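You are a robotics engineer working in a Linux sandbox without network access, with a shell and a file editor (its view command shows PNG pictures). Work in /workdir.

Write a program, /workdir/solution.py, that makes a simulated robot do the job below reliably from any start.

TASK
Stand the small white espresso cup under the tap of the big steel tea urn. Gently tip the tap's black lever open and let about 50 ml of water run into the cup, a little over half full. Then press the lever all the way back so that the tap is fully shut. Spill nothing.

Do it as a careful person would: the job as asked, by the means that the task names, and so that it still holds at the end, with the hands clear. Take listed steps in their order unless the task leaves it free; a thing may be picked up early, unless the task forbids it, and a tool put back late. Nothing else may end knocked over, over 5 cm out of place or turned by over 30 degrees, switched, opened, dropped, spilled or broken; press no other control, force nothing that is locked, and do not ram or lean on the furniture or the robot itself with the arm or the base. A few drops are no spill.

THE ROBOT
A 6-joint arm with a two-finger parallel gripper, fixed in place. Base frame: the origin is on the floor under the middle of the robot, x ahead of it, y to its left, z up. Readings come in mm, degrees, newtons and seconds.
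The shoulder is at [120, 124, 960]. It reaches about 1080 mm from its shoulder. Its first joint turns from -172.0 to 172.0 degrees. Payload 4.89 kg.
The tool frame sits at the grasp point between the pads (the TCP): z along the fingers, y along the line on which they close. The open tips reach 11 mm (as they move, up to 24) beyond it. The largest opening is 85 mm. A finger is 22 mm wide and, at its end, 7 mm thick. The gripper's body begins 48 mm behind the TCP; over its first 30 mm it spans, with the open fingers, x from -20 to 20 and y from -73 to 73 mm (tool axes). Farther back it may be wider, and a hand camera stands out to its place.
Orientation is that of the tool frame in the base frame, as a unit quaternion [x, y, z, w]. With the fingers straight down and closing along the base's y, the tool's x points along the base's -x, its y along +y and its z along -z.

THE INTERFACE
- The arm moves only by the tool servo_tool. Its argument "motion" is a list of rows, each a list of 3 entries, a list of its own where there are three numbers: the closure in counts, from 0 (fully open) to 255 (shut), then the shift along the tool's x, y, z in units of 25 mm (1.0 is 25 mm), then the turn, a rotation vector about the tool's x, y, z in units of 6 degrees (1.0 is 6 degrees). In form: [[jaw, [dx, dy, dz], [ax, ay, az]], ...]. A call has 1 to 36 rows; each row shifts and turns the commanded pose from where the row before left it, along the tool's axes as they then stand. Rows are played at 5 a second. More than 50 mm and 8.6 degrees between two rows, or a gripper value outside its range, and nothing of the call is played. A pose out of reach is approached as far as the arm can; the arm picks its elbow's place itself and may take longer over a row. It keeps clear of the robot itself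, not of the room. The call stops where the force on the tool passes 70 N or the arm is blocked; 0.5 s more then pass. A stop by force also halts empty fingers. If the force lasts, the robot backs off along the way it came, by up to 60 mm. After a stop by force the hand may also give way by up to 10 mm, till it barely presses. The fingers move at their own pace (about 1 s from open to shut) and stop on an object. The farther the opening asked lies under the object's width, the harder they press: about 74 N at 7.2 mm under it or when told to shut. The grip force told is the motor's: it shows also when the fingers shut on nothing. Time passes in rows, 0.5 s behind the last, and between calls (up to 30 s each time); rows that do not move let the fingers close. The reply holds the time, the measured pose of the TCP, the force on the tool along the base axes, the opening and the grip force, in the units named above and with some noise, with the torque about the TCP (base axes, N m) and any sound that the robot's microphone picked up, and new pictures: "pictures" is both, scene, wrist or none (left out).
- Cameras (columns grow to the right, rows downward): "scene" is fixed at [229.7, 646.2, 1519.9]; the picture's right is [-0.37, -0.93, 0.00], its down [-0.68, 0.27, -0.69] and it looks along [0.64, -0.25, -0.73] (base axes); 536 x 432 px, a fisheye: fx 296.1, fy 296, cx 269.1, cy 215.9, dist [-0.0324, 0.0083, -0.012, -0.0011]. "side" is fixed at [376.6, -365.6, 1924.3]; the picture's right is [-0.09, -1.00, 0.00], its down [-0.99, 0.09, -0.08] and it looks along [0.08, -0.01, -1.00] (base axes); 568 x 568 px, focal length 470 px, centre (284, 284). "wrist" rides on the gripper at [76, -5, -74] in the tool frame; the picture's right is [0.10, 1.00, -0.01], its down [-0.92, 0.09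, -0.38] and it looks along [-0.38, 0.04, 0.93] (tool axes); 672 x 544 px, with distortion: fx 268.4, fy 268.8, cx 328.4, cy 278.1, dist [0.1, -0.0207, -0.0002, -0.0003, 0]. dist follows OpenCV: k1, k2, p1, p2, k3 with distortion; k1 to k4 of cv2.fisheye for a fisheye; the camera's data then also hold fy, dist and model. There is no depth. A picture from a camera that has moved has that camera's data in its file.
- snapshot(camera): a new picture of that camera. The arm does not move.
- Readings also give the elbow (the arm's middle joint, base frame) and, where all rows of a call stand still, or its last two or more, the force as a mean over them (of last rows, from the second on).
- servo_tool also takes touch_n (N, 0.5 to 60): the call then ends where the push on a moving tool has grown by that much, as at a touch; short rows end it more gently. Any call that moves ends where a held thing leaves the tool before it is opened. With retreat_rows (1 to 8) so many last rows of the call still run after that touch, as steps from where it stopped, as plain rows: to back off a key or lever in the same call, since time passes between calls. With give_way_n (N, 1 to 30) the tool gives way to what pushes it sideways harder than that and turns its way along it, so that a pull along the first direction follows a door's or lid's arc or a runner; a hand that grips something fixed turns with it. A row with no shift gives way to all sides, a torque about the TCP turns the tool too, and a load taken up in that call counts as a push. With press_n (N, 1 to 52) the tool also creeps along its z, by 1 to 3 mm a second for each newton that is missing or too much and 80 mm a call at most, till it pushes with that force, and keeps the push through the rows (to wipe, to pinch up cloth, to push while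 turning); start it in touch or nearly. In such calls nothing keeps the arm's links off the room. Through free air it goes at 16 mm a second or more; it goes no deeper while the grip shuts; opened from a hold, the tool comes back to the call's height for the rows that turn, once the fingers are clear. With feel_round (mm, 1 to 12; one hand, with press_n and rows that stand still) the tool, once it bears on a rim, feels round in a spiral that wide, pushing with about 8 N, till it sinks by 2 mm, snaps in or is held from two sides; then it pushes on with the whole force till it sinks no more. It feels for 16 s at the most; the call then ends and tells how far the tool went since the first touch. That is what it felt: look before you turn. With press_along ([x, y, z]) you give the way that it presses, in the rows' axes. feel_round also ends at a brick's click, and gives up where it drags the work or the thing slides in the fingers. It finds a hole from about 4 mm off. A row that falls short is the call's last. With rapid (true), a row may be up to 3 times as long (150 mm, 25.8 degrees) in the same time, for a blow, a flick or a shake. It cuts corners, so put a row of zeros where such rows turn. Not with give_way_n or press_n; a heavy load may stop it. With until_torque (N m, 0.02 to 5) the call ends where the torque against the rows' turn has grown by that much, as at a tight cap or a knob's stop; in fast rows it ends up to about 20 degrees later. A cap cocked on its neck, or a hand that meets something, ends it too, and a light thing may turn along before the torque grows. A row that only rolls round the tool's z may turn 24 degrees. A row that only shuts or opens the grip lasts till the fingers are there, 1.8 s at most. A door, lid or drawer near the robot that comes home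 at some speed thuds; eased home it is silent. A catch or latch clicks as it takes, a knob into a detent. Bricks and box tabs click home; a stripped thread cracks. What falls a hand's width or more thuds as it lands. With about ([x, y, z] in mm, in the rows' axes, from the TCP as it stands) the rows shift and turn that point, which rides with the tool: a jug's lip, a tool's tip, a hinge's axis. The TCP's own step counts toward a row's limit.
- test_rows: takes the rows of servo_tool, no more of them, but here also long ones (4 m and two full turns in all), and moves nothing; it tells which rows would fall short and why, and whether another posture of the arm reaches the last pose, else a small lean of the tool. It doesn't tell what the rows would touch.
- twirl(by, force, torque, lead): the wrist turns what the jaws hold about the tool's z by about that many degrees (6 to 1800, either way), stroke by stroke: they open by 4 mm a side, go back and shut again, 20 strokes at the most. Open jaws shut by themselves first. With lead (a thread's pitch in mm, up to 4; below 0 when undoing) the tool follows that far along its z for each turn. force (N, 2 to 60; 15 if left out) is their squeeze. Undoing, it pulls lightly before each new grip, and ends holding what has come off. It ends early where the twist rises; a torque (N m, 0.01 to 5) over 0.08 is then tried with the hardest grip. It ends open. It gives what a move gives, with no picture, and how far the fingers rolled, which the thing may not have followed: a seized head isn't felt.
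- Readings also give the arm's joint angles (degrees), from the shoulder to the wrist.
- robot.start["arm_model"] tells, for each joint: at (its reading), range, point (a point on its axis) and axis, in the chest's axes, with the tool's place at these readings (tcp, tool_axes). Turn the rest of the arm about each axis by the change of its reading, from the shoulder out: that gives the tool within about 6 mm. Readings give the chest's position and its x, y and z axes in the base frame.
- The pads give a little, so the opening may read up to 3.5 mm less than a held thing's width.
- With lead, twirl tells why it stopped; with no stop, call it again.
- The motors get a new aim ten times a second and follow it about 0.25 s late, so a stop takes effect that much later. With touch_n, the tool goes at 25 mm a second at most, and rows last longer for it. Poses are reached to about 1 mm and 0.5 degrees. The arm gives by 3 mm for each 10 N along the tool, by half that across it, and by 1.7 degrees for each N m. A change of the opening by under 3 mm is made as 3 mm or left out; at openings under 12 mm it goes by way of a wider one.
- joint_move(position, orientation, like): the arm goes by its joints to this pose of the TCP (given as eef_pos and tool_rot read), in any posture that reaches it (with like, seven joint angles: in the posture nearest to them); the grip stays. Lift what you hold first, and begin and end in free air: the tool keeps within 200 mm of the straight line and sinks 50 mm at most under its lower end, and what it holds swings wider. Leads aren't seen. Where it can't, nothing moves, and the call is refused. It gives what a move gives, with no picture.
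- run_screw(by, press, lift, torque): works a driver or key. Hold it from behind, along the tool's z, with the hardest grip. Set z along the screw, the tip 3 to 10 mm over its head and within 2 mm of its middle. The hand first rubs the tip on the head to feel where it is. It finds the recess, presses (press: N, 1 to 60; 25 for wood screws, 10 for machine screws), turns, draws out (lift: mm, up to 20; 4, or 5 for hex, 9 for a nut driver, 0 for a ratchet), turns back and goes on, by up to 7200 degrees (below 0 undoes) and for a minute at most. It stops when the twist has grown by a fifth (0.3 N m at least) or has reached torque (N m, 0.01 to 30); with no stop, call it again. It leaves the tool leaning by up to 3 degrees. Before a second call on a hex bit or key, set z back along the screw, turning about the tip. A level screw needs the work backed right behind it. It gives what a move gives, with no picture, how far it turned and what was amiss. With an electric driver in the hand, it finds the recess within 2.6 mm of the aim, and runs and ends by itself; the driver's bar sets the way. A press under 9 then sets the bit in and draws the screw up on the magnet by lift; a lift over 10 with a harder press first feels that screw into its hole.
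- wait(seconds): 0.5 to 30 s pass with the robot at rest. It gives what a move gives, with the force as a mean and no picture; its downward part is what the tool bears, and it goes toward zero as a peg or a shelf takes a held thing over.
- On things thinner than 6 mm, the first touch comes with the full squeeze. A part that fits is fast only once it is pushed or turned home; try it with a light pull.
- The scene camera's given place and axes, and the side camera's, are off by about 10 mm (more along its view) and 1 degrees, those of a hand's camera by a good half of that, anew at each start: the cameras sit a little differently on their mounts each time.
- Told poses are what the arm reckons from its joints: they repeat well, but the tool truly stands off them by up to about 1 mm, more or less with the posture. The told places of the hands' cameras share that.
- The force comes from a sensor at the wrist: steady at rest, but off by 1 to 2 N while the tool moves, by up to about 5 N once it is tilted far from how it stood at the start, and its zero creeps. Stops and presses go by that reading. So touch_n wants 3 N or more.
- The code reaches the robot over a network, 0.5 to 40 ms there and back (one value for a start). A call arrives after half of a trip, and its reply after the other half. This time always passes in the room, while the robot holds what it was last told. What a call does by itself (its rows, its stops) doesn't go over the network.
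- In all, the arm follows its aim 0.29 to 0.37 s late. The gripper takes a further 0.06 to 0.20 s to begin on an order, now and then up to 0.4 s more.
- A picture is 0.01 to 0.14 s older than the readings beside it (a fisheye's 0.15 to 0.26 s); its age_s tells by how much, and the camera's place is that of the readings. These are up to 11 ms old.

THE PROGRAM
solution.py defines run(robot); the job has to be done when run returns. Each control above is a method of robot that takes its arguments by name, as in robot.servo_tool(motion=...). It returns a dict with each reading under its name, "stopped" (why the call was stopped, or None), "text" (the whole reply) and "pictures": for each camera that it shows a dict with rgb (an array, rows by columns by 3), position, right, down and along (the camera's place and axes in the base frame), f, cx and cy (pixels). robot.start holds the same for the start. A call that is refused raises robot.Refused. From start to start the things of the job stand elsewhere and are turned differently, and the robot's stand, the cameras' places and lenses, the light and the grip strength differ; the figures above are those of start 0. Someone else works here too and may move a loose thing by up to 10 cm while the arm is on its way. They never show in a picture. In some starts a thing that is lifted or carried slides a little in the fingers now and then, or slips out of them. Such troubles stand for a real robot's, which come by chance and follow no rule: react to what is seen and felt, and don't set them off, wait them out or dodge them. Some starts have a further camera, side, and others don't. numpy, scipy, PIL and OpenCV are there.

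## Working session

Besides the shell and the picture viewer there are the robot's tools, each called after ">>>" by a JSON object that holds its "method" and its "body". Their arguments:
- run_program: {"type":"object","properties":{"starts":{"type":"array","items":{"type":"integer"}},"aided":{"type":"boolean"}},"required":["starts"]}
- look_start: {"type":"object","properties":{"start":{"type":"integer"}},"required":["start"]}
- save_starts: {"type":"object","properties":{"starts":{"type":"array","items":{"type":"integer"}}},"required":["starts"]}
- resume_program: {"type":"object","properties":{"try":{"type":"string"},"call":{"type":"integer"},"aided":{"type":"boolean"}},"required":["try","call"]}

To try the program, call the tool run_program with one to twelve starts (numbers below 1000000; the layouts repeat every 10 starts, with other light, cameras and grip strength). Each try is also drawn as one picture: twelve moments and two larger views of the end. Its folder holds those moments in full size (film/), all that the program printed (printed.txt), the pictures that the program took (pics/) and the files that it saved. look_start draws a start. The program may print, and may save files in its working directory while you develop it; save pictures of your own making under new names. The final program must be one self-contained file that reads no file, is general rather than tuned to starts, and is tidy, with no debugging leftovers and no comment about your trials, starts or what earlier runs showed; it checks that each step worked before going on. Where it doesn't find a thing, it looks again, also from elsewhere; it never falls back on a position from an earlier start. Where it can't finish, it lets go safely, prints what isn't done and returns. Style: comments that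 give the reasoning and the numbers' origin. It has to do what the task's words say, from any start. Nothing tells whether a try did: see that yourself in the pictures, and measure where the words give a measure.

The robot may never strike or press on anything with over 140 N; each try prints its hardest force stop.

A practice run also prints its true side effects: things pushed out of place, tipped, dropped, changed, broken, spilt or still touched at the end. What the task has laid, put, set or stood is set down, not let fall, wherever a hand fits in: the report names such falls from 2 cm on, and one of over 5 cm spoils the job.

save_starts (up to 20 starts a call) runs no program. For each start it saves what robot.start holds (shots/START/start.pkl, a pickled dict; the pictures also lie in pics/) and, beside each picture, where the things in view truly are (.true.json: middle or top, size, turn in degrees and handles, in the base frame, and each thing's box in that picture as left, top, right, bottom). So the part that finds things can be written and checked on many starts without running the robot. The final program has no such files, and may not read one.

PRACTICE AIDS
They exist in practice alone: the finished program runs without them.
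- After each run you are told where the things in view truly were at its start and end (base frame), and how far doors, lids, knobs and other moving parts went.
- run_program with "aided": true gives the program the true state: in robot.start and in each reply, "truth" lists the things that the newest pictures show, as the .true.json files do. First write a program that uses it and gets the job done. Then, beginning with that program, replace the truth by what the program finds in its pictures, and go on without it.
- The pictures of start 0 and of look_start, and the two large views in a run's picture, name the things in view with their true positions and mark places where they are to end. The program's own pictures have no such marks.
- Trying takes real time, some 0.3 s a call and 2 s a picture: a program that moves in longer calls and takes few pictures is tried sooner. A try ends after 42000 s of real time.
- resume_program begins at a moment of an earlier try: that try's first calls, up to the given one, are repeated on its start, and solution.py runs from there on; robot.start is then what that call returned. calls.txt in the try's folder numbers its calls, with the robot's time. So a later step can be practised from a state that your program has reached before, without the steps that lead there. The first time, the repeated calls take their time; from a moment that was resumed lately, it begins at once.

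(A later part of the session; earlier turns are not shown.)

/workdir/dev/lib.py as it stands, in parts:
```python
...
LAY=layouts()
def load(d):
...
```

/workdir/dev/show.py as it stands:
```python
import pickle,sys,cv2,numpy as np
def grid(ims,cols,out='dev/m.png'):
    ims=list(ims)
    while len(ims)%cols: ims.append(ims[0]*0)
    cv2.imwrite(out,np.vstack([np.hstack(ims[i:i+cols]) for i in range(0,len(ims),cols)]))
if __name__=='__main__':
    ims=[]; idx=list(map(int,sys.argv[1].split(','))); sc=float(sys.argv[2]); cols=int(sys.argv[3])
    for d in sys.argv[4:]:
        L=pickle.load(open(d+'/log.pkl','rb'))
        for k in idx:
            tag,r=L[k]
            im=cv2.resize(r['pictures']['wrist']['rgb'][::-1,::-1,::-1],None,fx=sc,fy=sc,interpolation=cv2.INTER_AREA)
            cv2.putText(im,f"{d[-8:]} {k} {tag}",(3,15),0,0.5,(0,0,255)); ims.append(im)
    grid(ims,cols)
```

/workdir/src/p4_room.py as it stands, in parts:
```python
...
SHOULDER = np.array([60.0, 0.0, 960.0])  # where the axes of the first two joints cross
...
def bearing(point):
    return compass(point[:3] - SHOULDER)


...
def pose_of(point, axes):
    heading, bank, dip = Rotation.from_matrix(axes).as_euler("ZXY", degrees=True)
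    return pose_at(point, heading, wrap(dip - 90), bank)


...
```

```bash
cd /workdir && cut -c1-260 runs/017_start21/log.txt | head -190
```

```text
1 snap [([403.0, -411.0, 933.0], -138.0, 0, [905.0, 962.0])]
2 2.0 6  [238.8, -310.3, 1330.3] [-0.5, -0.2, 0.5] 85.1 0.0 
4 5.7 15  [288.0, -364.4, 1310.0] [0.5, -0.6, -0.1] 85.1 0.1 
5 snap [([403.0, -411.0, 933.0], -138.0, 0, [905.0, 962.0]), 0.0]
7 8.2 9  [412.9, -245.5, 1309.6] [0.7, -0.5, 0.5] 85.1 0.0 
8 snap [([403.0, -411.0, 933.0], -138.0, 0, [905.0, 962.0])]
10 10.8 9  [480.5, -86.2, 1310.9] [0.5, -0.3, 0.3] 85.1 0.0 
11 snap [([403.0, -411.0, 933.0], -138.0, 0, [905.0, 962.0])]
13 13.3 9  [481.3, 86.5, 1310.1] [0.3, -0.3, 0.5] 85.1 0.0 
14 snap [([403.0, -411.0, 933.0], -138.0, 0, [905.0, 962.0])]
16 15.8 9  [413.1, 245.5, 1310.1] [-0.1, -0.4, 0.3] 85.1 0.1 
17 snap [([403.0, -411.0, 933.0], -138.0, 0, [905.0, 962.0])]
19 18.3 9  [287.8, 364.1, 1309.7] [-0.6, 0.1, 0.8] 85.1 0.0 
20 snap [([403.0, -411.0, 933.0], -138.0, 0, [905.0, 962.0])]
22 28.1 35  [441.6, -464.4, 1213.7] [0.4, 0.1, -0.4] 85.1 0.0 
23 snap [([403.0, -411.0, 933.0], -138.0, 0, [905.0, 962.0]), 0.0]
25 31.2 12  [214.9, -571.2, 1216.2] [1.0, -0.3, 0.0] 85.1 0.1 
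26 snap [([403.0, -411.0, 933.0], -138.0, 0, [905.0, 962.0]), 0.0]
28 34.4 8  [271.9, -717.1, 1140.0] [0.7, 0.3, 0.6] 85.1 0.0 
29 snap [([403.0, -411.0, 933.0], -138.0, 0, [905.0, 962.0]), 0.0]
31 36.3 6  [303.5, -660.5, 1138.6] [2.6, 0.0, -0.1] 85.1 0.1 
32 snap [([403.0, -411.0, 933.0], -138.0, 0, [905.0, 962.0]), 0.0]
34 38.2 6  [359.5, -628.7, 1140.6] [1.0, 0.1, -0.6] 85.1 0.1 
35 snap [([403.0, -411.0, 933.0], -138.0, 0, [905.0, 962.0]), 0.0]
== 38.2 v11 inspect_urn True 
== 38.2 v11 find_urn None [ 367.9 -728.5 1054.6] 904.6 1.014 1.014
37 45.0 13  [458.8, -360.1, 1108.7] [0.2, -1.1, 0.3] 85.1 0.1 
38 snap [([403.0, -411.0, 933.0], -138.0, 0, [905.0, 962.0]), 0.0]
40 46.9 6  [401.7, -368.0, 1108.5] [1.2, -0.2, 0.2] 85.1 0.0 
41 snap [([403.0, -411.0, 933.0], -138.0, 0, [905.0, 962.0]), 0.0]
43 48.8 6  [381.2, -418.4, 1107.8] [0.5, 0.1, 0.7] 85.1 0.1 
44 snap [([403.0, -411.0, 933.0], -138.0, 0, [905.0, 962.0]), 0.0]
== 48.8 v14 find_cup [3] [ 417.5 -398.   960.3] w 1.02 h 224.0 lean 0 s 2.47 off 334.2
47 55.3 7  [412.4, -398.8, 1037.6] [-0.2, 0.3, 0.7] 85.1 0.0 
== 55.3 v14 begin_plan plan m 2.8 c 5.2 handle -145 appr [ 412.6 -398.8 1037.3    9.    80.     0. ] way [array([ 412.6, -398.8,  974.3,    9. ,   52. ,    0. ]), array([ 367.1, -670.2,  974.3,  -93. ,   52. ,    0. ]), array([ 364.5, -720.1,  974.3,  -93. ,  
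48 snap [([403.0, -411.0, 933.0], -138.0, 0, [905.0, 962.0]), 0.0]
== 55.3 v15 cup_has_stayed True 
49 58.7 13  [412.3, -398.7, 981.5] [-0.2, 0.0, 1.1] 85.1 0.0 [([403.0, -411.0, 933.0], -138.0, 0, [905.0, 962.0]), 0.0]
50 snap [([403.0, -411.0, 933.0], -138.0, 0, [905.0, 962.0]), 0.0]
== 58.7 v16 cup_has_stayed True 
51 60.7 6  [413.0, -398.2, 957.2] [-0.3, -0.1, 0.7] 85.1 0.1 [([403.0, -411.0, 933.0], -138.0, 0, [905.0, 962.0]), 0.0]
52 snap [([403.0, -411.0, 933.0], -138.0, 0, [905.0, 962.0]), 0.0]
== 60.7 v17 cup_has_stayed True 
53 63.8 11  [413.0, -399.8, 956.7] [1.1, -0.9, 1.1] 85.1 0.1 [([403.0, -411.0, 933.0], -138.0, 0, [905.0, 962.0]), 0.0]
54 66.0 5  [412.9, -400.1, 958.0] [1.3, 0.0, 3.6] 61.9 47.1 [([403.0, -412.0, 933.0], -139.0, 0, [905.0, 962.0]), 0.0]
== 66.0 v17 grip_cup True 
55 78.2 36  [366.0, -668.4, 973.7] [1.0, 0.1, -1.2] 61.6 44.7 [([360.0, -665.0, 931.0], 119.0, 16, [890.0, 973.0]), 0.0]
56 81.1 7  [363.6, -718.6, 973.8] [0.7, -0.2, -2.0] 61.6 44.1 [([357.0, -715.0, 932.0], 119.0, 16, [890.0, 974.0]), 0.0]
57 82.4 19 stopped in row 4: the force on the tool changed by as much as was asked; the commanded pos [363.5, -718.6, 973.4] [0.5, 0.0, -0.3] 61.6 44.2 [([357.0, -715.0, 931.0], 119.0, 16, [890.0, 973.0]), 0.0]
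58 84.5 4  [363.5, -718.6, 973.4] [0.8, -0.1, -0.2] 85.1 0.1 
59 88.1 15  [365.4, -675.9, 1028.6] [1.0, 0.3, -0.9] 85.1 0.1 [([358.0, -714.0, 931.0], 120.0, 16, [889.0, 974.0]), 0.0]
== 88.1 v17 let_go None 
61 90.1 6  [437.0, -644.9, 1110.3] [-0.2, -0.2, -0.5] 85.1 0.1 
62 snap [([358.0, -714.0, 931.0], 120.0, 16, [889.0, 974.0]), 0.0]
64 92.0 6  [335.6, -634.1, 1110.2] [0.3, 0.1, -0.4] 85.1 0.1 
65 snap [([358.0, -714.0, 931.0], 120.0, 16, [889.0, 974.0]), 0.0]
67 94.0 6  [266.1, -707.5, 1110.2] [0.3, -0.4, -0.2] 85.1 0.0 
68 snap [([358.0, -714.0, 931.0], 120.0, 16, [889.0, 974.0]), 0.0]
== 94.0 v20 find_cup [3] [ 365.4 -723.4  962. ] w 1.02 h 120.0 lean 16 s 2.65 off 5.7
75 101.6 11  [359.3, -659.6, 1038.2] [2.4, -0.1, -0.7] 85.1 0.1 
== 101.6 v20 begin_plan plan m -4.8 c 7.9 handle -156 appr [ 359.1 -659.7 1037.9  -83.2   31.3    6.4] way [array([ 364.8, -718.5,  976. ,  -84. ,   46. ,    0. ]), array([ 368.5, -671.5,  976. ,  -93. ,   46. ,    0. ]), array([ 365.9, -721.5,  976. ,  -93. ,
76 snap [([358.0, -714.0, 931.0], 120.0, 16, [889.0, 974.0]), 0.0]
== 101.6 v21 cup_has_stayed True 
77 105.6 16  [362.3, -701.0, 982.1] [2.1, 0.4, -0.7] 85.1 0.0 [([358.0, -714.0, 931.0], 120.0, 16, [889.0, 974.0]), 0.0]
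== 105.6 v21 cup_has_stayed True 
78 107.9 8  [365.9, -720.3, 957.7] [2.7, 0.6, -0.9] 85.1 0.0 [([358.0, -714.0, 931.0], 120.0, 16, [889.0, 974.0]), 0.0]
== 107.9 v21 cup_has_stayed True 
79 108.9 2  [365.2, -719.1, 957.9] [2.6, 0.8, -0.9] 85.1 0.0 [([358.0, -714.0, 931.0], 120.0, 16, [889.0, 974.0]), 0.0]
80 111.2 5  [365.2, -718.9, 958.2] [2.5, 0.3, 0.7] 61.2 37.3 [([358.0, -715.0, 932.0], 120.0, 17, [889.0, 974.0]), 0.0]
== 111.2 v21 grip_cup True 
81 117.1 18  [365.8, -722.0, 975.8] [1.3, -0.1, -1.8] 61.2 28.7 [([356.0, -709.0, 952.0], 111.0, 5, [921.0, 983.0]), 0.0]
82 120.8 20 stopped in row 16: the force on the tool changed by as much as was asked; the commanded po [365.6, -721.6, 958.4] [1.8, 0.2, -1.0] 61.2 28.9 [([356.0, -709.0, 935.0], 111.0, 5, [904.0, 966.0]), 0.0]
83 122.7 4  [365.6, -721.6, 958.4] [1.4, -0.3, -1.1] 85.1 0.0 
84 126.4 15  [368.5, -673.3, 1008.9] [1.4, 0.0, -0.7] 85.1 0.0 [([356.0, -712.0, 933.0], 114.0, 0, [905.0, 961.0]), 0.0]
== 126.4 v21 let_go None 
86 128.6 7  [438.6, -647.2, 1112.0] [0.5, 0.7, -0.5] 85.1 0.0 
87 snap [([356.0, -712.0, 933.0], 114.0, 0, [905.0, 961.0]), 0.0]
89 130.6 6  [337.3, -637.3, 1111.7] [0.5, -0.1, 0.3] 85.1 0.0 
90 snap [([356.0, -712.0, 933.0], 114.0, 0, [905.0, 961.0]), 0.0]
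92 132.5 6  [269.0, -711.2, 1111.2] [0.7, 0.5, 0.2] 85.1 0.1 
93 snap [([356.0, -712.0, 933.0], 114.0, 0, [905.0, 961.0]), 0.0]
== 132.5 v24 find_cup [3] [ 364.5 -728.4  960.6] w 1.02 h 114.0 lean 0 s 2.81 off 3.4
== 132.5 v24 stand_cup None 
95 136.9 5  [346.6, -708.3, 1150.0] [0.5, -0.1, 0.3] 85.1 0.1 
96 snap [([356.0, -712.0, 933.0], 114.0, 0, [905.0, 961.0]), 0.0]
97 139.6 6  [346.5, -708.3, 1150.1] [0.7, -0.1, 0.4] 40.0 0.0 [([356.0, -712.0, 933.0], 114.0, 0, [905.0, 961.0]), 0.0]
98 142.6 12  [363.0, -724.0, 1105.0] [1.0, 0.6, 0.6] 40.0 0.0 [([356.0, -712.0, 933.0], 114.0, 0, [905.0, 961.0]), 0.0]
99 144.2 0  [363.0, -724.0, 1105.0] [1.0, 0.3, 0.9] 40.0 0.0 
100 146.2 4  [362.8, -724.2, 1105.0] [0.7, -0.6, 0.6] 18.4 28.4 
101 147.7 0  [362.8, -724.2, 1105.0] [0.2, 1.0, 0.9] 18.4 28.3 
102 148.6 1  [362.8, -724.2, 1105.0] [0.8, 0.2, 0.6] 18.4 28.3 [([356.0, -712.0, 933.0], 114.0, 0, [905.0, 961.0]), 0.0]
== 148.6 v25 water [  0.  148.6] 
103 150.5 6  [358.6, -720.1, 1103.9] [0.9, -1.8, -0.2] 18.4 28.5 
104 151.4 1  [358.6, -720.1, 1103.9] [1.1, -1.0, -0.4] 18.4 28.2 [([356.0, -712.0, 933.0], 114.0, 0, [905.0, 961.0]), 7.0]
== 151.4 v25 water [  9.5 151.4] 
105 152.3 1  [358.6, -720.1, 1103.9] [1.1, -2.2, 0.1] 18.4 28.4 [([356.0, -712.0, 933.0], 114.0, 0, [905.0, 961.0]), 7.0]
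== 152.3 v25 water [ 11.7 152.3] 
106 153.3 1  [358.6, -720.1, 1103.9] [1.4, -1.5, -0.1] 18.4 28.5 [([356.0, -712.0, 933.0], 114.0, 0, [905.0, 961.0]), 7.0]
== 153.3 v25 water [ 14.6 153.3] 
107 154.2 1  [358.6, -720.1, 1103.9] [1.6, -2.5, -0.4] 18.4 28.3 [([356.0, -712.0, 933.0], 114.0, 0, [905.0, 961.0]), 7.1]
== 154.2 v25 water [ 17.  154.2] 
108 155.2 1  [358.5, -720.1, 1103.9] [1.4, -2.3, -0.1] 18.4 28.7 [([356.0, -712.0, 933.0], 114.0, 0, [905.0, 961.0]), 7.1]
== 155.2 v25 water [ 19.4 155.2] 
109 156.2 1  [358.5, -720.1, 1103.9] [1.4, -1.2, -0.4] 18.4 28.5 [([356.0, -712.0, 933.0], 114.0, 0, [905.0, 961.0]), 7.1]
== 156.2 v25 water [ 22.7 156.2] 
110 157.1 1  [358.5, -720.1, 1103.9] [1.2, -2.4, 0.0] 18.4 27.8 [([356.0, -712.0, 933.0], 114.0, 0, [905.0, 961.0]), 7.1]
== 157.1 v25 water [ 25.3 157.1] 
111 158.1 1  [358.5, -720.1, 1103.9] [0.8, -1.2, -0.3] 18.4 27.8 [([356.0, -712.0, 933.0], 114.0, 0, [905.0, 961.0]), 7.1]
== 158.1 v25 water [ 24.9 158.1] 
112 159.0 1  [358.5, -720.1, 1103.9] [0.7, -0.7, -0.1] 18.4 28.2 [([356.0, -712.0, 933.0], 114.0, 0, [905.0, 961.0]), 7.1]
== 159.0 v25 water [ 30.7 159. ] 
113 160.0 1  [358.5, -720.1, 1103.9] [1.3, -1.9, -0.2] 18.4 28.4 [([356.0, -712.0, 933.0], 114.0, 0, [905.0, 961.0]), 7.1]
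== 160.0 v25 water [ 33.6 160. ] 
114 161.0 1  [358.5, -720.1, 1103.9] [0.4, -0.4, -0.1] 18.4 28.6 [([356.0, -712.0, 933.0], 114.0, 0, [905.0, 961.0]), 7.1]
== 161.0 v25 water [ 36. 161.] 
115 161.9 1  [358.5, -720.1, 1103.9] [0.7, -1.1, -0.1] 18.4 28.5 [([356.0, -712.0, 933.0], 114.0, 0, [905.0, 961.0]), 7.1]
== 161.9 v25 water [ 39.  161.9] 
116 162.9 1  [358.5, -720.1, 1103.9] [1.1, -1.7, 0.0] 18.4 28.5 [([356.0, -712.0, 933.0], 114.0, 0, [905.0, 961.0]), 7.1]
== 162.9 v25 water [ 41.6 162.9] 
117 163.8 1  [358.5, -720.1, 1103.9] [1.1, -1.4, -0.2] 18.4 28.8 [([356.0, -712.0, 933.0], 114.0, 0, [905.0, 961.0]), 7.1]
== 163.8 v25 water [ 44.3 163.8] 
118 164.8 1  [358.5, -720.1, 1103.9] [0.7, -0.7, -0.2] 18.4 28.6 [([356.0, -712.0, 933.0], 114.0, 0, [905.0, 961.0]), 7.2]
== 164.8 v25 water [ 47.1 164.8] 
119 165.7 1  [358.5, -720.1, 1103.9] [1.0, -1.0, -0.4] 18.4 28.0 [([356.0, -712.0, 933.0], 114.0, 0, [905.0, 961.0]), 7.2]
== 165.7 v25 water [ 49.9 165.7] 
120 166.7 1  [358.5, -720.1, 1103.9] [0.6, -0.6, 0.1] 18.4 28.2 [([356.0, -712.0, 933.0], 114.0, 0, [905.0, 961.0]), 7.2]
== 166.7 v25 water [ 52.7 166.7] 
121 168.1 3  [362.9, -724.0, 1105.0] [-1.1, -1.2, 1.0] 18.4 28.6 
122 168.9 1  [363.0, -724.0, 1105.0] [-0.7, -2.2, 0.1] 18.4 28.1 [([356.0, -712.0, 933.0], 114.0, 0, [905.0, 961.0]), 0.4]
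== 168.9 v25 water [ 54.2 168.9] 
123 169.9 1  [363.0, -724.0, 1105.0] [-1.5, -2.4, 0.5] 18.4 28.2 [([356.0, -712.0, 933.0], 114.0, 0, [905.0, 961.0]), 0.4]
== 169.9 v25 water [ 50.8 169.9] 
124 171.0 2  [363.0, -724.0, 1105.0] [-1.6, -1.0, 1.1] 18.4 28.4 
125 172.6 0  [363.0, -724.0, 1105.0] [-1.4, -1.4, 0.5] 18.4 28.1 
126 173.6 2  [363.5, -724.7, 1105.2] [-1.2, 2.2, 0.8] 18.4 28.7 
127 175.1 0  [363.5, -724.7, 1105.2] [-0.5, 1.9, 0.6] 18.4 28.6 
128 176.2 2  [363.7, -725.0, 1105.3] [-0.6, 2.7, 0.3] 18.4 28.7 
129 177.7 0  [363.8, -725.1, 1105.3] [-0.5, 2.0, 0.2] 18.4 28.5 
130 178.7 2  [364.0, -725.3, 1105.4] [-4.2, 4.9, -0.3] 18.4 28.3 
131 180.3 0  [364.1, -725.3, 1105.4] [-4.3, 4.4, -0.6] 18.4 28.4 
== 180.3 v25 press_shut True 
132 182.7 4  [364.1, -725.3, 1105.5] [0.5, 0.0, -0.4] 40.0 0.0 
133 184.8 7  [346.7, -708.9, 1149.0] [0.5, -0.2, 0.1] 40.0 0.0 
134 187.0 5  [346.7, -708.9, 1149.0] [1.0, -0.1, -0.2] 85.1 0.1 
== 187.0 v25 work_tap True 
135 187.8 1  [346.7, -708.9, 1149.0] [0.5, 0.0, 0.1] 85.1 0.2 [([356.0, -712.0, 933.0], 114.0, 0, [905.0, 961.0]), 0.0]
== 187.8 v25 water [ 51.3 187.8] 
136 194.5 0  [346.7, -708.9, 1149.0] [0.6, 0.0, -0.3] 85.1 0.1 
137 195.3 1  [346.8, -708.9, 1149.0] [0.7, -0.2, -0.1] 85.1 0.0 [([356.0, -712.0, 933.0], 114.0, 0, [905.0, 961.0]), 0.0]
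== 195.3 v25 water [ 51.3 195.3] 
== 195.3 v25 draw_water 51.29265871567178 
139 199.6 17  [288.3, -364.5, 1309.9] [0.1, -0.3, -0.8] 85.1 0.0 
== 199.6 v25 stand_clear None 
```

```bash
cd /workdir && for s in 20 22 23 24; do echo "#### $s"; grep find_urn runs/017_start$s/log.txt; awk '/stand_cup None/{f=1} f' runs/017_start$s/log.txt | grep -v "water \[" | awk '$3!=1' | cut -c1-150 | sed 's/\[(.*)//' | head -60; done
```

```text
#### 20
== 36.2 v11 find_urn None [ 489.9 -666.4 1028.3] 883.1 0.978 0.981
== 82.3 v20 stand_cup None 
68 87.6 10  [483.7, -636.5, 1122.0] [-1.7, -0.5, 0.1] 84.8 0.1 
69 snap , 0.0]
70 90.1 5  [483.6, -636.6, 1121.9] [-1.5, -0.6, 0.3] 39.7 0.0 , 0.0]
71 93.1 12  [488.4, -659.1, 1078.0] [-1.1, -0.3, 0.3] 39.7 0.0 , 0.0]
72 94.6 0  [488.4, -659.0, 1078.0] [-1.2, -0.4, 0.4] 39.7 0.0 
73 96.5 4  [488.4, -659.0, 1078.0] [-1.4, 0.0, 0.1] 17.6 17.0 
74 98.0 0  [488.4, -659.0, 1078.0] [-1.2, -0.1, 0.0] 17.6 16.8 
76 100.8 6  [487.3, -653.4, 1076.5] [0.1, -3.7, 0.0] 17.6 17.1 
98 122.0 3  [488.2, -658.4, 1078.1] [-0.3, 3.1, 0.8] 17.6 17.7 
101 124.9 2  [488.2, -658.5, 1078.1] [0.0, 2.4, 0.5] 17.6 17.0 
102 126.4 0  [488.2, -658.5, 1078.1] [-0.5, 2.7, 0.7] 17.6 17.0 
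103 127.4 2  [488.4, -659.4, 1078.3] [-0.2, 1.6, 0.3] 17.6 17.0 
104 128.9 0  [488.4, -659.4, 1078.3] [0.1, 2.1, -0.2] 17.6 17.5 
105 130.0 2  [488.5, -660.1, 1078.4] [-0.7, 4.4, -0.2] 17.6 17.5 
106 131.5 0  [488.5, -660.1, 1078.4] [-0.7, 4.5, -0.2] 17.6 17.5 
107 132.5 2  [488.6, -661.1, 1078.5] [-0.5, 5.0, 0.3] 17.6 17.5 
108 134.0 0  [488.6, -661.1, 1078.5] [-0.6, 4.8, 0.2] 17.6 17.3 
109 135.0 2  [488.6, -661.6, 1078.5] [-1.1, 4.9, -0.1] 17.6 17.2 
110 136.6 0  [488.6, -661.6, 1078.5] [-0.8, 4.5, -0.1] 17.6 17.5 
111 137.6 2  [488.8, -662.6, 1078.5] [-1.7, 5.0, -0.1] 17.6 17.8 
112 139.1 0  [488.9, -662.6, 1078.5] [-1.8, 4.8, 0.0] 17.6 17.2 
113 140.1 2  [488.9, -663.7, 1078.6] [-1.9, 3.9, 0.7] 17.6 16.6 
114 141.6 0  [488.9, -663.7, 1078.6] [-1.7, 3.9, 1.1] 17.6 17.4 
115 142.7 2  [489.0, -665.0, 1078.6] [-1.4, 3.5, 0.0] 17.6 17.5 
116 144.2 0  [489.0, -665.1, 1078.6] [-1.2, 3.7, 0.2] 17.6 17.3 
117 145.2 2  [489.2, -665.5, 1078.7] [-1.5, 4.0, 0.0] 17.6 16.7 
118 146.7 0  [489.3, -665.4, 1078.7] [-1.7, 3.8, 0.3] 17.6 18.0 
== 146.7 v21 press_shut False 
119 148.5 4  [489.6, -666.4, 1079.0] [-0.7, -0.2, 0.3] 40.3 0.0 
120 150.6 7  [483.2, -637.0, 1122.2] [-1.0, -0.5, 0.5] 40.3 0.1 
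121 152.8 5  [483.3, -637.0, 1122.1] [-0.8, -0.4, 0.5] 85.3 0.0 
== 152.8 v21 work_tap False 
123 160.3 0  [483.3, -637.0, 1122.1] [-1.1, -0.4, 0.3] 85.3 0.0 
126 162.3 2  [483.9, -637.6, 1121.6] [-1.0, -0.3, -0.2] 85.3 0.1 
127 snap , -0.0]
128 165.0 6  [483.9, -637.5, 1121.6] [-0.9, -0.1, -0.1] 39.9 0.1 
129 167.8 11  [488.1, -659.6, 1078.5] [-1.2, 0.1, 0.2] 39.9 0.0 
130 169.3 0  [488.2, -659.5, 1078.5] [-1.1, 0.2, 0.2] 39.9 0.0 
131 171.1 4  [488.0, -659.6, 1078.5] [-1.1, -0.1, 0.6] 17.6 17.2 
132 172.7 0  [488.0, -659.6, 1078.5] [-1.1, 0.0, 0.6] 17.6 16.9 
136 176.6 2  [488.1, -659.7, 1078.6] [-3.1, 1.7, 1.0] 17.6 16.8 
137 178.1 0  [488.2, -659.7, 1078.6] [-3.2, 1.7, 0.9] 17.6 17.3 
138 179.1 2  [488.3, -660.1, 1078.5] [-3.6, 3.0, 0.7] 17.6 16.4 
139 180.6 0  [488.3, -660.2, 1078.5] [-3.7, 2.7, 0.8] 17.6 17.2 
140 181.7 2  [489.5, -660.9, 1078.8] [-3.3, 3.6, 0.8] 17.6 17.2 
141 183.2 0  [489.5, -660.9, 1078.8] [-3.2, 3.9, 0.7] 17.6 17.7 
142 184.2 2  [489.5, -661.2, 1078.9] [-1.5, 3.3, 0.8] 17.6 16.8 
143 185.7 0  [489.5, -661.3, 1078.9] [-1.8, 3.8, 1.4] 17.6 17.0 
144 186.7 2  [489.8, -662.3, 1079.1] [-2.1, 4.3, 0.0] 17.6 16.4 
145 188.2 0  [489.8, -662.3, 1079.1] [-1.8, 4.5, -0.1] 17.6 17.0 
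146 189.3 2  [490.0, -663.4, 1079.1] [-1.0, 3.7, 0.1] 17.6 17.2 
147 190.8 0  [490.0, -663.4, 1079.1] [-1.2, 3.9, -0.1] 17.6 17.4 
148 191.8 2  [490.1, -663.8, 1079.2] [-1.0, 4.0, 0.7] 17.6 17.7 
149 193.3 0  [490.1, -663.8, 1079.2] [-1.3, 4.2, 1.1] 17.6 17.3 
150 194.4 2  [490.0, -665.2, 1079.5] [-1.0, 4.9, 0.7] 17.6 17.8 
151 195.9 0  [490.0, -665.3, 1079.5] [-1.0, 4.9, 0.4] 17.6 17.1 
152 196.9 2  [490.0, -665.6, 1079.6] [-1.1, 4.2, 0.4] 17.6 17.2 
153 198.4 0  [490.0, -665.6, 1079.6] [-1.3, 4.0, 0.4] 17.6 17.2 
== 198.4 v22 press_shut False 
#### 22
find_urn RAISED Unfinished("the urn's tap wasn't found")
find_urn RAISED Unfinished('the arm fell short of where it had to go')
== 194.3 v11 find_urn None [ 419.4 -748.4 1018.9] 873.9 0.976 0.979
== 247.9 v20 stand_cup None 
167 253.2 10  [428.2, -719.5, 1112.2] [-1.6, -1.4, -1.6] 85.2 0.0 
168 snap , 0.0]
169 255.8 6  [428.1, -719.5, 1112.3] [-1.7, -1.3, -1.4] 40.3 0.0 , 0.0]
170 258.6 11  [421.6, -742.1, 1068.3] [-2.1, -1.1, -0.1] 40.3 0.1 , 0.0]
171 260.2 0  [421.6, -742.1, 1068.3] [-1.9, -1.4, 0.2] 40.3 0.0 
172 262.2 4  [421.6, -742.1, 1068.3] [-1.6, -2.1, 0.1] 17.5 19.8 
173 263.7 0  [421.6, -742.1, 1068.3] [-2.0, -0.9, 0.4] 17.5 20.2 
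175 266.6 6  [423.3, -736.8, 1067.1] [-1.8, -3.2, -0.4] 17.5 19.9 
179 270.9 3  [423.6, -735.4, 1066.9] [-2.4, -3.4, -0.7] 17.5 19.8 
191 283.5 4  [421.7, -742.2, 1068.4] [0.2, 0.0, 0.6] 17.5 19.8 
194 286.7 2  [421.6, -742.3, 1068.5] [0.4, -0.3, 0.5] 17.5 19.9 
195 288.2 0  [421.6, -742.3, 1068.5] [0.1, -0.8, 0.7] 17.5 20.0 
196 289.2 2  [421.6, -742.6, 1068.6] [0.2, 1.7, -0.4] 17.5 20.3 
197 290.7 0  [421.6, -742.6, 1068.6] [0.3, 1.5, -0.6] 17.5 20.5 
198 291.8 2  [421.3, -743.4, 1069.1] [-0.3, 6.2, -0.4] 17.5 19.9 
199 293.3 0  [421.3, -743.5, 1069.1] [-0.3, 5.4, -1.2] 17.5 20.4 
== 293.3 v21 press_shut True 
200 296.0 4  [421.3, -743.5, 1069.1] [-1.8, -0.9, -0.9] 40.3 0.0 
201 298.1 7  [427.3, -720.8, 1112.3] [-1.8, -0.9, -0.8] 40.3 0.0 
202 300.6 5  [427.4, -720.8, 1112.3] [-1.7, -1.2, -1.0] 85.2 0.0 
== 300.6 v21 work_tap True 
204 308.1 0  [427.3, -720.8, 1112.3] [-1.8, -1.1, -0.8] 85.2 0.0 
== 309.0 v21 draw_water 56.49591054054967 
207 313.6 19  [287.9, -364.9, 1308.8] [-0.8, -2.3, -0.2] 85.2 0.2 
== 313.6 v21 stand_clear None 
#### 23
== 38.2 v11 find_urn None [ 554.5 -604.9 1068.4] 916.8 1.023 1.024
== 163.2 v29 stand_cup None 
108 167.9 7  [536.2, -580.1, 1163.8] [1.2, -0.5, -0.2] 85.2 0.1 
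109 snap , 0.0]
110 170.7 6  [536.1, -580.2, 1163.8] [1.3, -0.2, 0.0] 40.4 0.0 , 0.0]
111 173.8 12  [551.1, -600.1, 1119.7] [1.2, 0.3, 0.1] 40.4 0.0 , 0.0]
112 175.3 0  [551.1, -600.1, 1119.7] [1.1, 0.5, -0.3] 40.4 0.1 
113 177.4 4  [551.5, -599.8, 1119.7] [3.3, 2.7, -0.1] 18.4 32.2 
114 178.9 0  [551.4, -599.8, 1119.7] [3.0, 3.1, 0.0] 18.4 32.1 
115 180.0 2  [551.4, -599.8, 1119.7] [1.9, 0.9, 0.1] 18.4 31.6 
116 181.6 0  [551.5, -599.8, 1119.7] [1.0, 0.2, 0.2] 18.4 31.4 
118 184.5 6  [548.2, -595.1, 1118.4] [1.3, -0.8, 0.1] 18.4 31.9 
136 203.0 3  [551.3, -600.1, 1119.5] [1.1, 0.8, -0.1] 18.4 32.4 
139 206.2 2  [551.4, -600.2, 1119.6] [2.0, 0.7, -0.4] 18.4 31.6 
140 207.7 0  [551.4, -600.2, 1119.6] [1.5, 0.4, -0.3] 18.4 31.4 
141 208.8 2  [551.6, -600.6, 1119.7] [-0.9, 2.6, -0.6] 18.4 31.6 
142 210.3 0  [552.1, -600.6, 1119.8] [-0.9, 2.7, -0.4] 18.4 32.1 
143 211.4 2  [552.4, -600.9, 1119.8] [-4.4, 5.0, -0.2] 18.4 32.0 
144 212.9 0  [552.5, -601.0, 1119.9] [-3.2, 3.7, 0.2] 18.4 31.9 
== 212.9 v30 press_shut True 
145 215.2 4  [552.5, -601.0, 1119.9] [1.2, 0.4, 0.1] 40.0 0.1 
146 217.3 7  [537.0, -581.1, 1164.0] [1.4, 0.2, -0.3] 40.0 0.1 
147 219.6 5  [537.0, -581.2, 1164.0] [1.4, 0.5, -0.2] 85.2 0.0 
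== 219.6 v30 work_tap True 
149 227.2 0  [537.0, -581.2, 1164.0] [1.5, 0.0, -0.2] 85.2 0.0 
== 228.1 v30 draw_water 50.20875498524902 
152 232.1 16  [333.0, -332.1, 1310.0] [1.1, 0.1, -0.8] 85.2 0.0 
== 232.1 v30 stand_clear None 
#### 24
== 37.5 v11 find_urn None [ 516.8 -632.4 1045.7] 897.5 0.997 1.001
== 103.8 v20 stand_cup None 
70 108.8 7  [503.1, -606.8, 1140.8] [-1.3, 0.0, 1.7] 85.3 0.0 
71 snap , 0.0]
72 111.2 6  [502.7, -606.8, 1140.7] [-1.0, -0.1, 1.3] 39.6 0.2 , 0.0]
73 114.3 12  [513.2, -626.4, 1095.3] [-0.9, -0.1, 1.8] 39.6 0.0 , 0.0]
74 115.8 0  [513.2, -626.4, 1095.3] [-0.7, 0.1, 2.1] 39.6 0.1 
75 117.9 4  [513.4, -626.2, 1095.4] [-1.1, 0.3, 2.3] 18.0 27.1 
76 119.4 0  [513.4, -626.2, 1095.4] [-1.1, 0.2, 1.8] 18.0 26.9 
78 122.2 6  [510.6, -621.2, 1094.1] [0.2, -0.8, 2.1] 18.0 26.9 
98 141.8 3  [513.3, -626.1, 1095.2] [0.0, 3.0, 1.3] 18.0 27.4 
101 144.8 2  [513.4, -626.3, 1095.3] [-0.7, 2.9, 1.9] 18.0 26.7 
102 146.3 0  [513.4, -626.3, 1095.3] [-0.2, 3.8, 2.1] 18.0 27.2 
103 147.4 2  [513.9, -626.6, 1095.7] [-2.9, 5.1, 1.8] 18.0 27.9 
104 148.9 0  [513.9, -626.7, 1095.7] [-2.8, 4.8, 2.5] 18.0 26.4 
105 149.9 2  [514.1, -627.0, 1095.8] [-2.4, 7.6, 1.6] 18.0 27.0 
106 151.4 0  [514.1, -627.1, 1095.8] [-2.8, 7.8, 1.3] 18.0 27.0 
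107 152.5 2  [514.2, -627.6, 1095.9] [-3.0, 7.6, 1.1] 18.0 26.9 
108 154.0 0  [514.2, -627.6, 1095.9] [-2.5, 6.9, 1.0] 18.0 26.6 
109 155.0 2  [514.4, -627.9, 1096.0] [-3.2, 8.5, 1.3] 18.0 26.9 
110 156.5 0  [514.4, -628.0, 1096.0] [-3.1, 8.2, 1.3] 18.0 27.4 
== 156.5 v21 press_shut True 
111 158.8 4  [514.5, -627.9, 1096.0] [-0.7, 0.4, 1.7] 40.3 0.1 
112 160.8 7  [502.5, -608.6, 1140.0] [-0.8, -0.3, 1.4] 40.3 0.1 
113 163.1 5  [502.5, -608.7, 1140.0] [-0.4, -0.1, 1.4] 85.3 0.2 
== 163.1 v21 work_tap True 
115 170.6 0  [502.6, -608.6, 1140.0] [-0.5, 0.1, 1.4] 85.3 0.0 
== 171.4 v21 draw_water 52.38680696199877 
118 175.4 16  [313.6, -346.9, 1309.1] [-0.5, -0.6, 1.3] 85.3 0.1 
== 175.4 v21 stand_clear None 
```

```bash
cd /workdir && grep -n -B12 -A8 "fell short of where" runs/017_start22/log.txt | cut -c1-250; grep -h " test " runs/017_start*/log.txt | cut -c1-250; ls runs/017_start22; cat runs/017_start22/printed.txt | head -20
```

```text
60-80 132.0 9  [412.8, -245.0, 1309.9] [-0.6, -2.2, -1.1] 85.2 0.0 
61-81 snap [([642.0, -544.0, 901.0], -51.0, 0, [874.0, 929.0])]
62-83 134.6 9  [481.8, -86.5, 1310.2] [-0.6, -0.8, -0.5] 85.2 0.0 
63-84 snap [([642.0, -544.0, 901.0], -51.0, 0, [874.0, 929.0])]
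64-86 137.1 9  [481.3, 86.1, 1310.1] [-0.4, -1.3, 0.3] 85.2 0.0 
65-87 snap [([642.0, -544.0, 901.0], -51.0, 0, [874.0, 929.0])]
66-89 139.6 9  [412.6, 245.2, 1309.6] [0.1, -0.6, -0.1] 85.2 0.0 
67-90 snap [([642.0, -544.0, 901.0], -51.0, 0, [874.0, 929.0])]
68-92 142.1 9  [288.2, 364.3, 1310.4] [0.4, 0.3, 0.9] 85.2 0.1 
69-93 snap [([642.0, -544.0, 901.0], -51.0, 0, [874.0, 929.0])]
70-95 151.3 36  [630.6, -439.4, 1155.6] [-1.5, -0.5, -0.7] 85.2 0.1 
71-96 153.8 9  [706.6, -617.7, 1121.7] [-2.4, -0.7, -1.3] 85.2 0.0 
72:inspect_urn RAISED Unfinished('the arm fell short of where it had to go')
73:find_urn RAISED Unfinished('the arm fell short of where it had to go')
74-98 158.9 22  [370.7, -297.4, 1310.9] [-1.4, -2.3, -0.9] 85.2 0.1 
75-== 158.9 v6 stand_clear None 
76-100 161.0 7  [288.2, -365.0, 1309.6] [-0.3, -1.4, -0.5] 85.2 0.1 
77-101 snap [([642.0, -544.0, 901.0], -51.0, 0, [874.0, 929.0])]
78-103 163.5 9  [412.9, -245.2, 1310.0] [-1.3, -1.3, -0.4] 85.2 0.1 
79-104 snap [([642.0, -544.0, 901.0], -51.0, 0, [874.0, 929.0])]
80-106 166.0 9  [481.6, -86.5, 1310.9] [-1.0, -1.8, -0.5] 85.2 0.0 
81-107 snap [([642.0, -544.0, 901.0], -51.0, 0, [874.0, 929.0])]
43 test would fall short: row 5, 6 (row 5: the arm would meet the robot's body; short by 11.0 mm and 2.0 degrees; no clear posture reaches the last pose from here; it does with the tool turned by [-14.0, 1.0,
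53 test would fall short: row 22, 23 (row 22: the arm would meet the robot's body; short by 6.0 mm and 1.0 degrees; no clear posture reaches the last pose from here; it does with the tool turned by [-9.0, 9.0
calls.txt
d.pkl
film
film.png
log.txt
pics
printed.txt
solution.py
Done: the cup holds about 56 ml, and the tap is shut.
```

```bash
cd /workdir && cat dev/data.py && timeout 200 python3 - <<'E'
import sys; sys.path.insert(0,'dev')
from lib import *
for k in range(10):
    T=LAY[k]; print(k,'urn b',round(bearing(T['urn'])),'r',round(np.linalg.norm((T['urn']-SHOULDER)[:2])),'cup b',round(bearing(T['cup'])),'r',round(np.linalg.norm((T['cup']-SHOULDER)[:2])), T['z0'])
B=[]
for f in sorted(glob.glob('shots/*/start.pkl')):
    s=pickle.load(open(f,'rb')); p=pose_of(np.array(s['eef_pos']),Rotation.from_quat(s['tool_rot']).as_matrix())
    print(f.split('/')[1],round(bearing(p)),round(np.linalg.norm((p[:3]-SHOULDER)[:2])),p)
E
```

```text
import pickle,glob,math,re,os
import numpy as np
def H(d): return np.array([math.cos(math.radians(d)),math.sin(math.radians(d)),0])
def runs(pat='runs/008_start*'):
    return sorted(glob.glob(pat),key=lambda d:int(d.split('start')[-1]))
def layouts():
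    if os.path.exists('dev/layouts.pkl'): return pickle.load(open('dev/layouts.pkl','rb'))
    out={}
    for d in runs():
        k=int(d.split('start')[-1])%10; T=out.setdefault(k,{'all':{}})
        for tag,r in pickle.load(open(d+'/log.pkl','rb')):
            for t in r['truth']:
                T['all'][(t['name'],tuple(np.round(np.array(t['centre'])/8)))]=t
                if t['name']=='espresso cup':
                    c=np.array(t['centre'])-(t['size'][0]-t['size'][1])/2*H(t['yaw']); c[2]=t['foot_top_z'][1]
                    T.update(cup=c,handle=t['yaw'],z0=t['foot_top_z'][0],cupr=t['size'][1]/2)
                if t['name']=='tea urn tap lever':
                    n=np.cross(t['axis'],[0,0,1]); T.update(pivot=np.array(t['pivot']),out=math.degrees(math.atan2(n[1],n[0])))
        T['s']=(T['pivot'][2]-T['z0'])/148; T['urn']=T['pivot']-156*T['s']*H(T['out'])
    pickle.dump(out,open('dev/layouts.pkl','wb')); return out
if __name__=='__main__':
    np.set_printoptions(precision=1,suppress=True)
    for k,T in sorted(layouts().items()): print(k,{a:(round(b,3) if isinstance(b,float) else b) for a,b in T.items() if a!='all'})
0 urn b -60 r 937 cup b -49 r 740 883.0
1 urn b -63 r 937 cup b -48 r 535 905.0
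2 urn b -66 r 911 cup b -43 r 778 874.0
3 urn b -51 r 942 cup b -41 r 474 917.0
4 urn b -55 r 935 cup b -26 r 814 899.0
5 urn b -68 r 946 cup b -51 r 596 917.0
6 urn b -4 r 761 cup b 1 r 538 891.0
7 urn b -67 r 892 cup b -62 r 566 883.0
8 urn b -56 r 959 cup b -32 r 741 884.0
9 urn b -64 r 931 cup b -62 r 460 896.0
0 -7 415 [ 472.    -49.5  1274.     -0.11   90.      0.  ]
1 -95 475 [  20.8  -473.7  1215.8    -0.     90.     -0.11]
10 -51 434 [ 335.6 -334.7 1293.5    0.    90.     0. ]
100 -17 330 [ 376.4   -94.9  1301.8     0.     90.     -0.11]
101 -75 492 [ 187.3 -475.2 1215.5   -0.    90.     0. ]
102 -13 330 [ 380.9   -75.   1293.      0.11   89.89   -0.34]
103 -65 445 [ 249.7 -403.  1265.7    0.    90.     0. ]
104 -13 416 [ 464.8   -94.8  1281.4     0.11   90.      0.  ]
105 -75 455 [ 178.4  -439.4  1229.4    -0.     89.89   -0.11]
106 -7 435 [ 491.8   -51.8  1275.8    -0.11   90.      0.  ]
107 -95 496 [  14.   -493.6  1187.4     0.11   90.11    0.  ]
108 2 400 [ 459.8    17.2  1249.2     0.11   90.     -0.11]
109 -30 410 [ 414.9 -205.5 1279.2   -0.    90.     0. ]
11 -43 431 [ 373.8 -295.2 1286.2   -0.    90.     0. ]
12 -97 478 [  -1.9 -474.3 1208.7   -0.    90.     0. ]
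13 -32 336 [ 346.1  -176.1  1311.     -0.11   90.      0.11]
14 -85 500 [  99.4  -498.7  1251.2     0.11   90.      0.  ]
15 -25 449 [ 467.7  -187.2  1250.7    -0.     89.89    0.  ]
16 -9 329 [ 384.7  -51.4 1317.6    0.    90.     0. ]
17 -66 486 [ 260.4 -442.6 1187.2   -0.    90.     0. ]
18 -23 332 [ 365.8  -128.6  1289.9     0.     90.     -0.11]
19 -78 459 [ 153.5 -449.  1232.     0.    90.     0. ]
2 -58 436 [ 290.7 -370.2 1277.1   -0.    90.     0. ]
3 -80 471 [ 139.  -464.4 1228.7   -0.    90.     0. ]
4 -49 437 [ 349.1  -328.3  1270.4     0.11   90.      0.  ]
5 -100 568 [ -41.4  -558.7  1229.3     0.11   90.      0.  ]
54320 -36 338 [ 334.6 -197.  1301.1    0.    90.     0. ]
54321 18 476 [ 511.3   150.3  1229.2    -0.23   90.11   -0.  ]
54322 -90 486 [  59.1  -486.3  1179.8     0.     90.11   -0.11]
54323 -55 351 [ 259.4  -288.8  1354.2    -0.     90.      0.11]
54324 -9 376 [ 431.9   -57.   1248.8     0.11   90.      0.  ]
54325 -61 356 [ 230.3  -312.5  1279.6     0.11   90.      0.  ]
54326 17 417 [ 458.2  122.9 1274.     0.    90.     0. ]
54327 -28 334 [ 353.7 -158.9 1293.5    0.    90.     0. ]
54328 -83 463 [ 117.3  -459.6  1189.     -0.     90.      0.11]
54329 -69 450 [ 221.  -419.7 1255.9    0.    90.     0. ]
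6 -25 333 [ 361.6 -141.  1302.6    0.    90.     0. ]
7 -78 458 [ 153.6 -448.8 1239.3    0.    90.     0. ]
8 -43 443 [ 383.2  -302.3  1295.4     0.11   90.      0.  ]
9 -93 546 [  32.4 -545.2 1261.9    0.    90.     0. ]
```

```bash
cd /workdir && awk '/find_urn None/{f=1} /stand_cup None/{f=0} f' runs/017_start23/log.txt | grep -v snap | cut -c1-230 | sed 's/stopped in row \([0-9]*\): the force on the tool changed by as much as was asked; the command[a-z ]*/TOUCH\1 /'
```

```text
== 38.2 v11 find_urn None [ 554.5 -604.9 1068.4] 916.8 1.023 1.024
37 44.2 12  [448.5, -275.8, 1116.8] [1.1, 0.3, -0.2] 85.2 0.0 
40 46.2 6  [397.8, -290.6, 1118.3] [1.0, 0.2, -0.4] 85.2 0.0 
43 48.1 6  [385.4, -342.2, 1117.7] [0.9, 0.3, -0.6] 85.2 0.0 
== 48.1 v14 find_cup [3] [ 416.6 -312.4  972.7] w 1.02 h 42.0 lean 0 s 2.48 off 323.4
47 56.2 16  [418.1, -308.1, 1049.6] [0.3, 0.0, 0.1] 85.2 0.1 
== 56.2 v14 begin_plan plan m 6.7 c 4.1 handle 145 appr [ 417.7 -307.5 1049.7 -103.    80.     0. ] way [array([ 417.7, -307.5,  986.7, -103. ,   46. ,    0. ]), array([ 537.6, -549.6,  986.7,  -74.1,   46. ,    0. ]), array([ 551
== 56.2 v15 cup_has_stayed True 
49 59.7 13  [418.2, -307.3, 993.5] [0.5, 0.0, 0.3] 85.2 0.0 [([375.0, -310.0, 943.0], 39.0, 16, [902.0, 985.0]), 0.0]
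== 59.7 v16 cup_has_stayed False 
51 61.2 3  [418.2, -307.3, 993.5] [0.4, 0.4, -0.4] 85.2 0.1 
52 65.3 17  [417.7, -307.3, 1073.0] [0.3, 0.1, -0.8] 85.2 0.1 [([375.0, -310.0, 943.0], 39.0, 16, [902.0, 985.0]), 0.0]
== 65.3 v16 let_go None 
54 67.5 7  [449.7, -275.3, 1119.9] [0.5, -0.1, -0.6] 85.2 0.1 
57 69.4 6  [396.6, -290.6, 1119.4] [1.5, 0.3, -0.3] 85.2 0.1 
60 71.4 6  [385.1, -342.6, 1119.2] [1.0, 0.2, -0.3] 85.2 0.0 
== 71.4 v19 find_cup [3] [ 365.9 -317.4  974.6] w 1.00 h 50.0 lean 16 s 2.32 off 343.8
64 79.6 15  [366.6, -312.4, 1050.5] [0.4, 0.1, -0.6] 85.2 0.1 
== 79.6 v19 begin_plan plan m 5.0 c 3.5 handle 145 appr [ 365.7 -313.2 1050.5  -96.1   80.    -9.1] way [array([ 366.3, -312.4,  988.6,  -95. ,   46. ,    0. ]), array([ 537.6, -549.6,  988.6,  -74.1,   46. ,    0. ]), array([ 551
== 79.6 v20 cup_has_stayed True 
66 83.1 13  [366.1, -313.3, 994.2] [0.6, 0.7, 0.1] 85.2 0.0 [([375.0, -310.0, 943.0], 39.0, 16, [902.0, 985.0]), 0.0]
== 83.1 v21 cup_has_stayed True 
68 85.1 6  [365.7, -313.8, 970.9] [0.1, 0.6, 0.0] 85.2 0.1 [([375.0, -310.0, 943.0], 39.0, 16, [902.0, 985.0]), 0.0]
== 85.1 v22 cup_has_stayed True 
70 89.4 17  [365.5, -313.6, 970.5] [1.1, 0.6, -0.1] 85.2 0.1 [([375.0, -310.0, 943.0], 39.0, 16, [902.0, 985.0]), 0.0]
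71 91.7 5  [365.5, -313.5, 970.8] [1.3, 0.5, 0.7] 62.8 43.7 [([374.0, -310.0, 943.0], 39.0, 16, [902.0, 985.0]), 0.0]
== 91.7 v22 grip_cup True 
72 105.3 36  [536.5, -550.1, 990.3] [1.6, 0.4, -1.9] 61.2 48.2 [([544.0, -538.0, 967.0], 56.0, 8, [930.0, 1003.0]), 0.0]
73 108.2 6  [550.4, -597.8, 990.0] [1.1, 0.2, -1.3] 61.2 47.9 [([558.0, -586.0, 967.0], 56.0, 8, [930.0, 1003.0]), 0.0]
74 112.5 21 TOUCH19 [550.3, -598.2, 968.7] [1.2, 0.1, 0.3] 61.2 47.5 [([558.0, -586.0, 945.0], 56.0, 8, [909.0, 982.0]), 0.0]
75 114.4 4  [550.3, -598.2, 968.7] [1.2, 0.1, -0.3] 85.2 0.2 
76 118.1 15  [537.2, -550.5, 1019.1] [1.3, -0.3, -0.1] 85.2 0.1 [([559.0, -584.0, 943.0], 55.0, 16, [902.0, 985.0]), 0.0]
== 118.1 v22 let_go None 
78 120.1 6  [595.9, -511.7, 1121.2] [0.7, -0.2, -0.8] 85.2 0.0 
81 122.0 6  [497.9, -531.3, 1122.0] [0.6, -0.2, -0.3] 85.2 0.0 
84 124.0 6  [457.5, -621.1, 1121.6] [1.3, 0.1, -0.2] 85.2 0.1 
== 124.0 v25 find_cup [3] [ 552.8 -592.4  975.8] w 1.05 h 66.0 lean 16 s 2.75 off 12.6
88 133.7 22  [551.1, -588.1, 1051.9] [1.5, 0.1, -0.1] 85.2 0.0 
== 133.7 v25 begin_plan plan m 3.8 c 5.8 handle 145 appr [ 551.5 -588.4 1051.8  -80.1   32.8   -9.1] way [array([ 551.9, -587.5,  989.8,  -79. ,   46. ,    0. ]), array([ 537.6, -549.6,  989.8,  -74.1,   46. ,    0. ]), array([ 55
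== 133.7 v26 cup_has_stayed True 
90 137.1 13  [552.4, -587.9, 995.4] [1.2, -0.3, -0.1] 85.2 0.2 [([559.0, -584.0, 943.0], 55.0, 16, [902.0, 985.0]), 0.0]
== 137.1 v26 cup_has_stayed True 
91 139.0 6  [552.0, -588.6, 971.6] [1.8, 0.0, -0.1] 85.2 0.1 [([559.0, -584.0, 943.0], 55.0, 16, [902.0, 985.0]), 0.0]
== 139.0 v26 cup_has_stayed True 
92 140.1 2  [551.3, -587.8, 971.8] [2.0, 0.3, -0.1] 85.2 0.1 [([559.0, -584.0, 943.0], 55.0, 16, [902.0, 985.0]), 0.0]
93 142.2 4  [550.9, -588.3, 971.9] [1.9, -0.1, -0.1] 62.8 31.8 [([558.0, -584.0, 943.0], 55.0, 16, [902.0, 985.0]), 0.0]
== 142.2 v26 grip_cup True 
94 147.9 17  [551.5, -596.6, 990.0] [1.0, 0.3, -1.4] 62.8 32.4 [([561.0, -585.0, 965.0], 60.0, 3, [935.0, 995.0]), 0.0]
95 151.7 20 TOUCH16 [551.6, -597.8, 971.1] [1.7, 0.0, 0.4] 62.8 31.5 [([561.0, -586.0, 946.0], 60.0, 2, [916.0, 976.0]), 0.0]
96 153.6 4  [551.6, -597.8, 971.1] [1.3, -0.1, -0.1] 85.2 0.0 
97 157.3 15  [538.0, -550.7, 1021.1] [1.8, -0.5, -0.7] 85.2 0.1 [([561.0, -588.0, 945.0], 60.0, 0, [917.0, 974.0]), 0.0]
== 157.3 v26 let_go None 
99 159.2 6  [597.1, -510.5, 1122.7] [0.9, 0.0, -0.7] 85.2 0.1 
102 161.2 6  [498.8, -530.5, 1122.8] [1.5, 0.0, -0.1] 85.2 0.1 
105 163.2 6  [458.1, -620.0, 1122.4] [1.2, 0.4, 0.0] 85.2 0.0 
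== 163.2 v29 find_cup [3] [ 551.3 -604.9  973.5] w 1.04 h 62.0 lean 0 s 2.96 off 3.2
```

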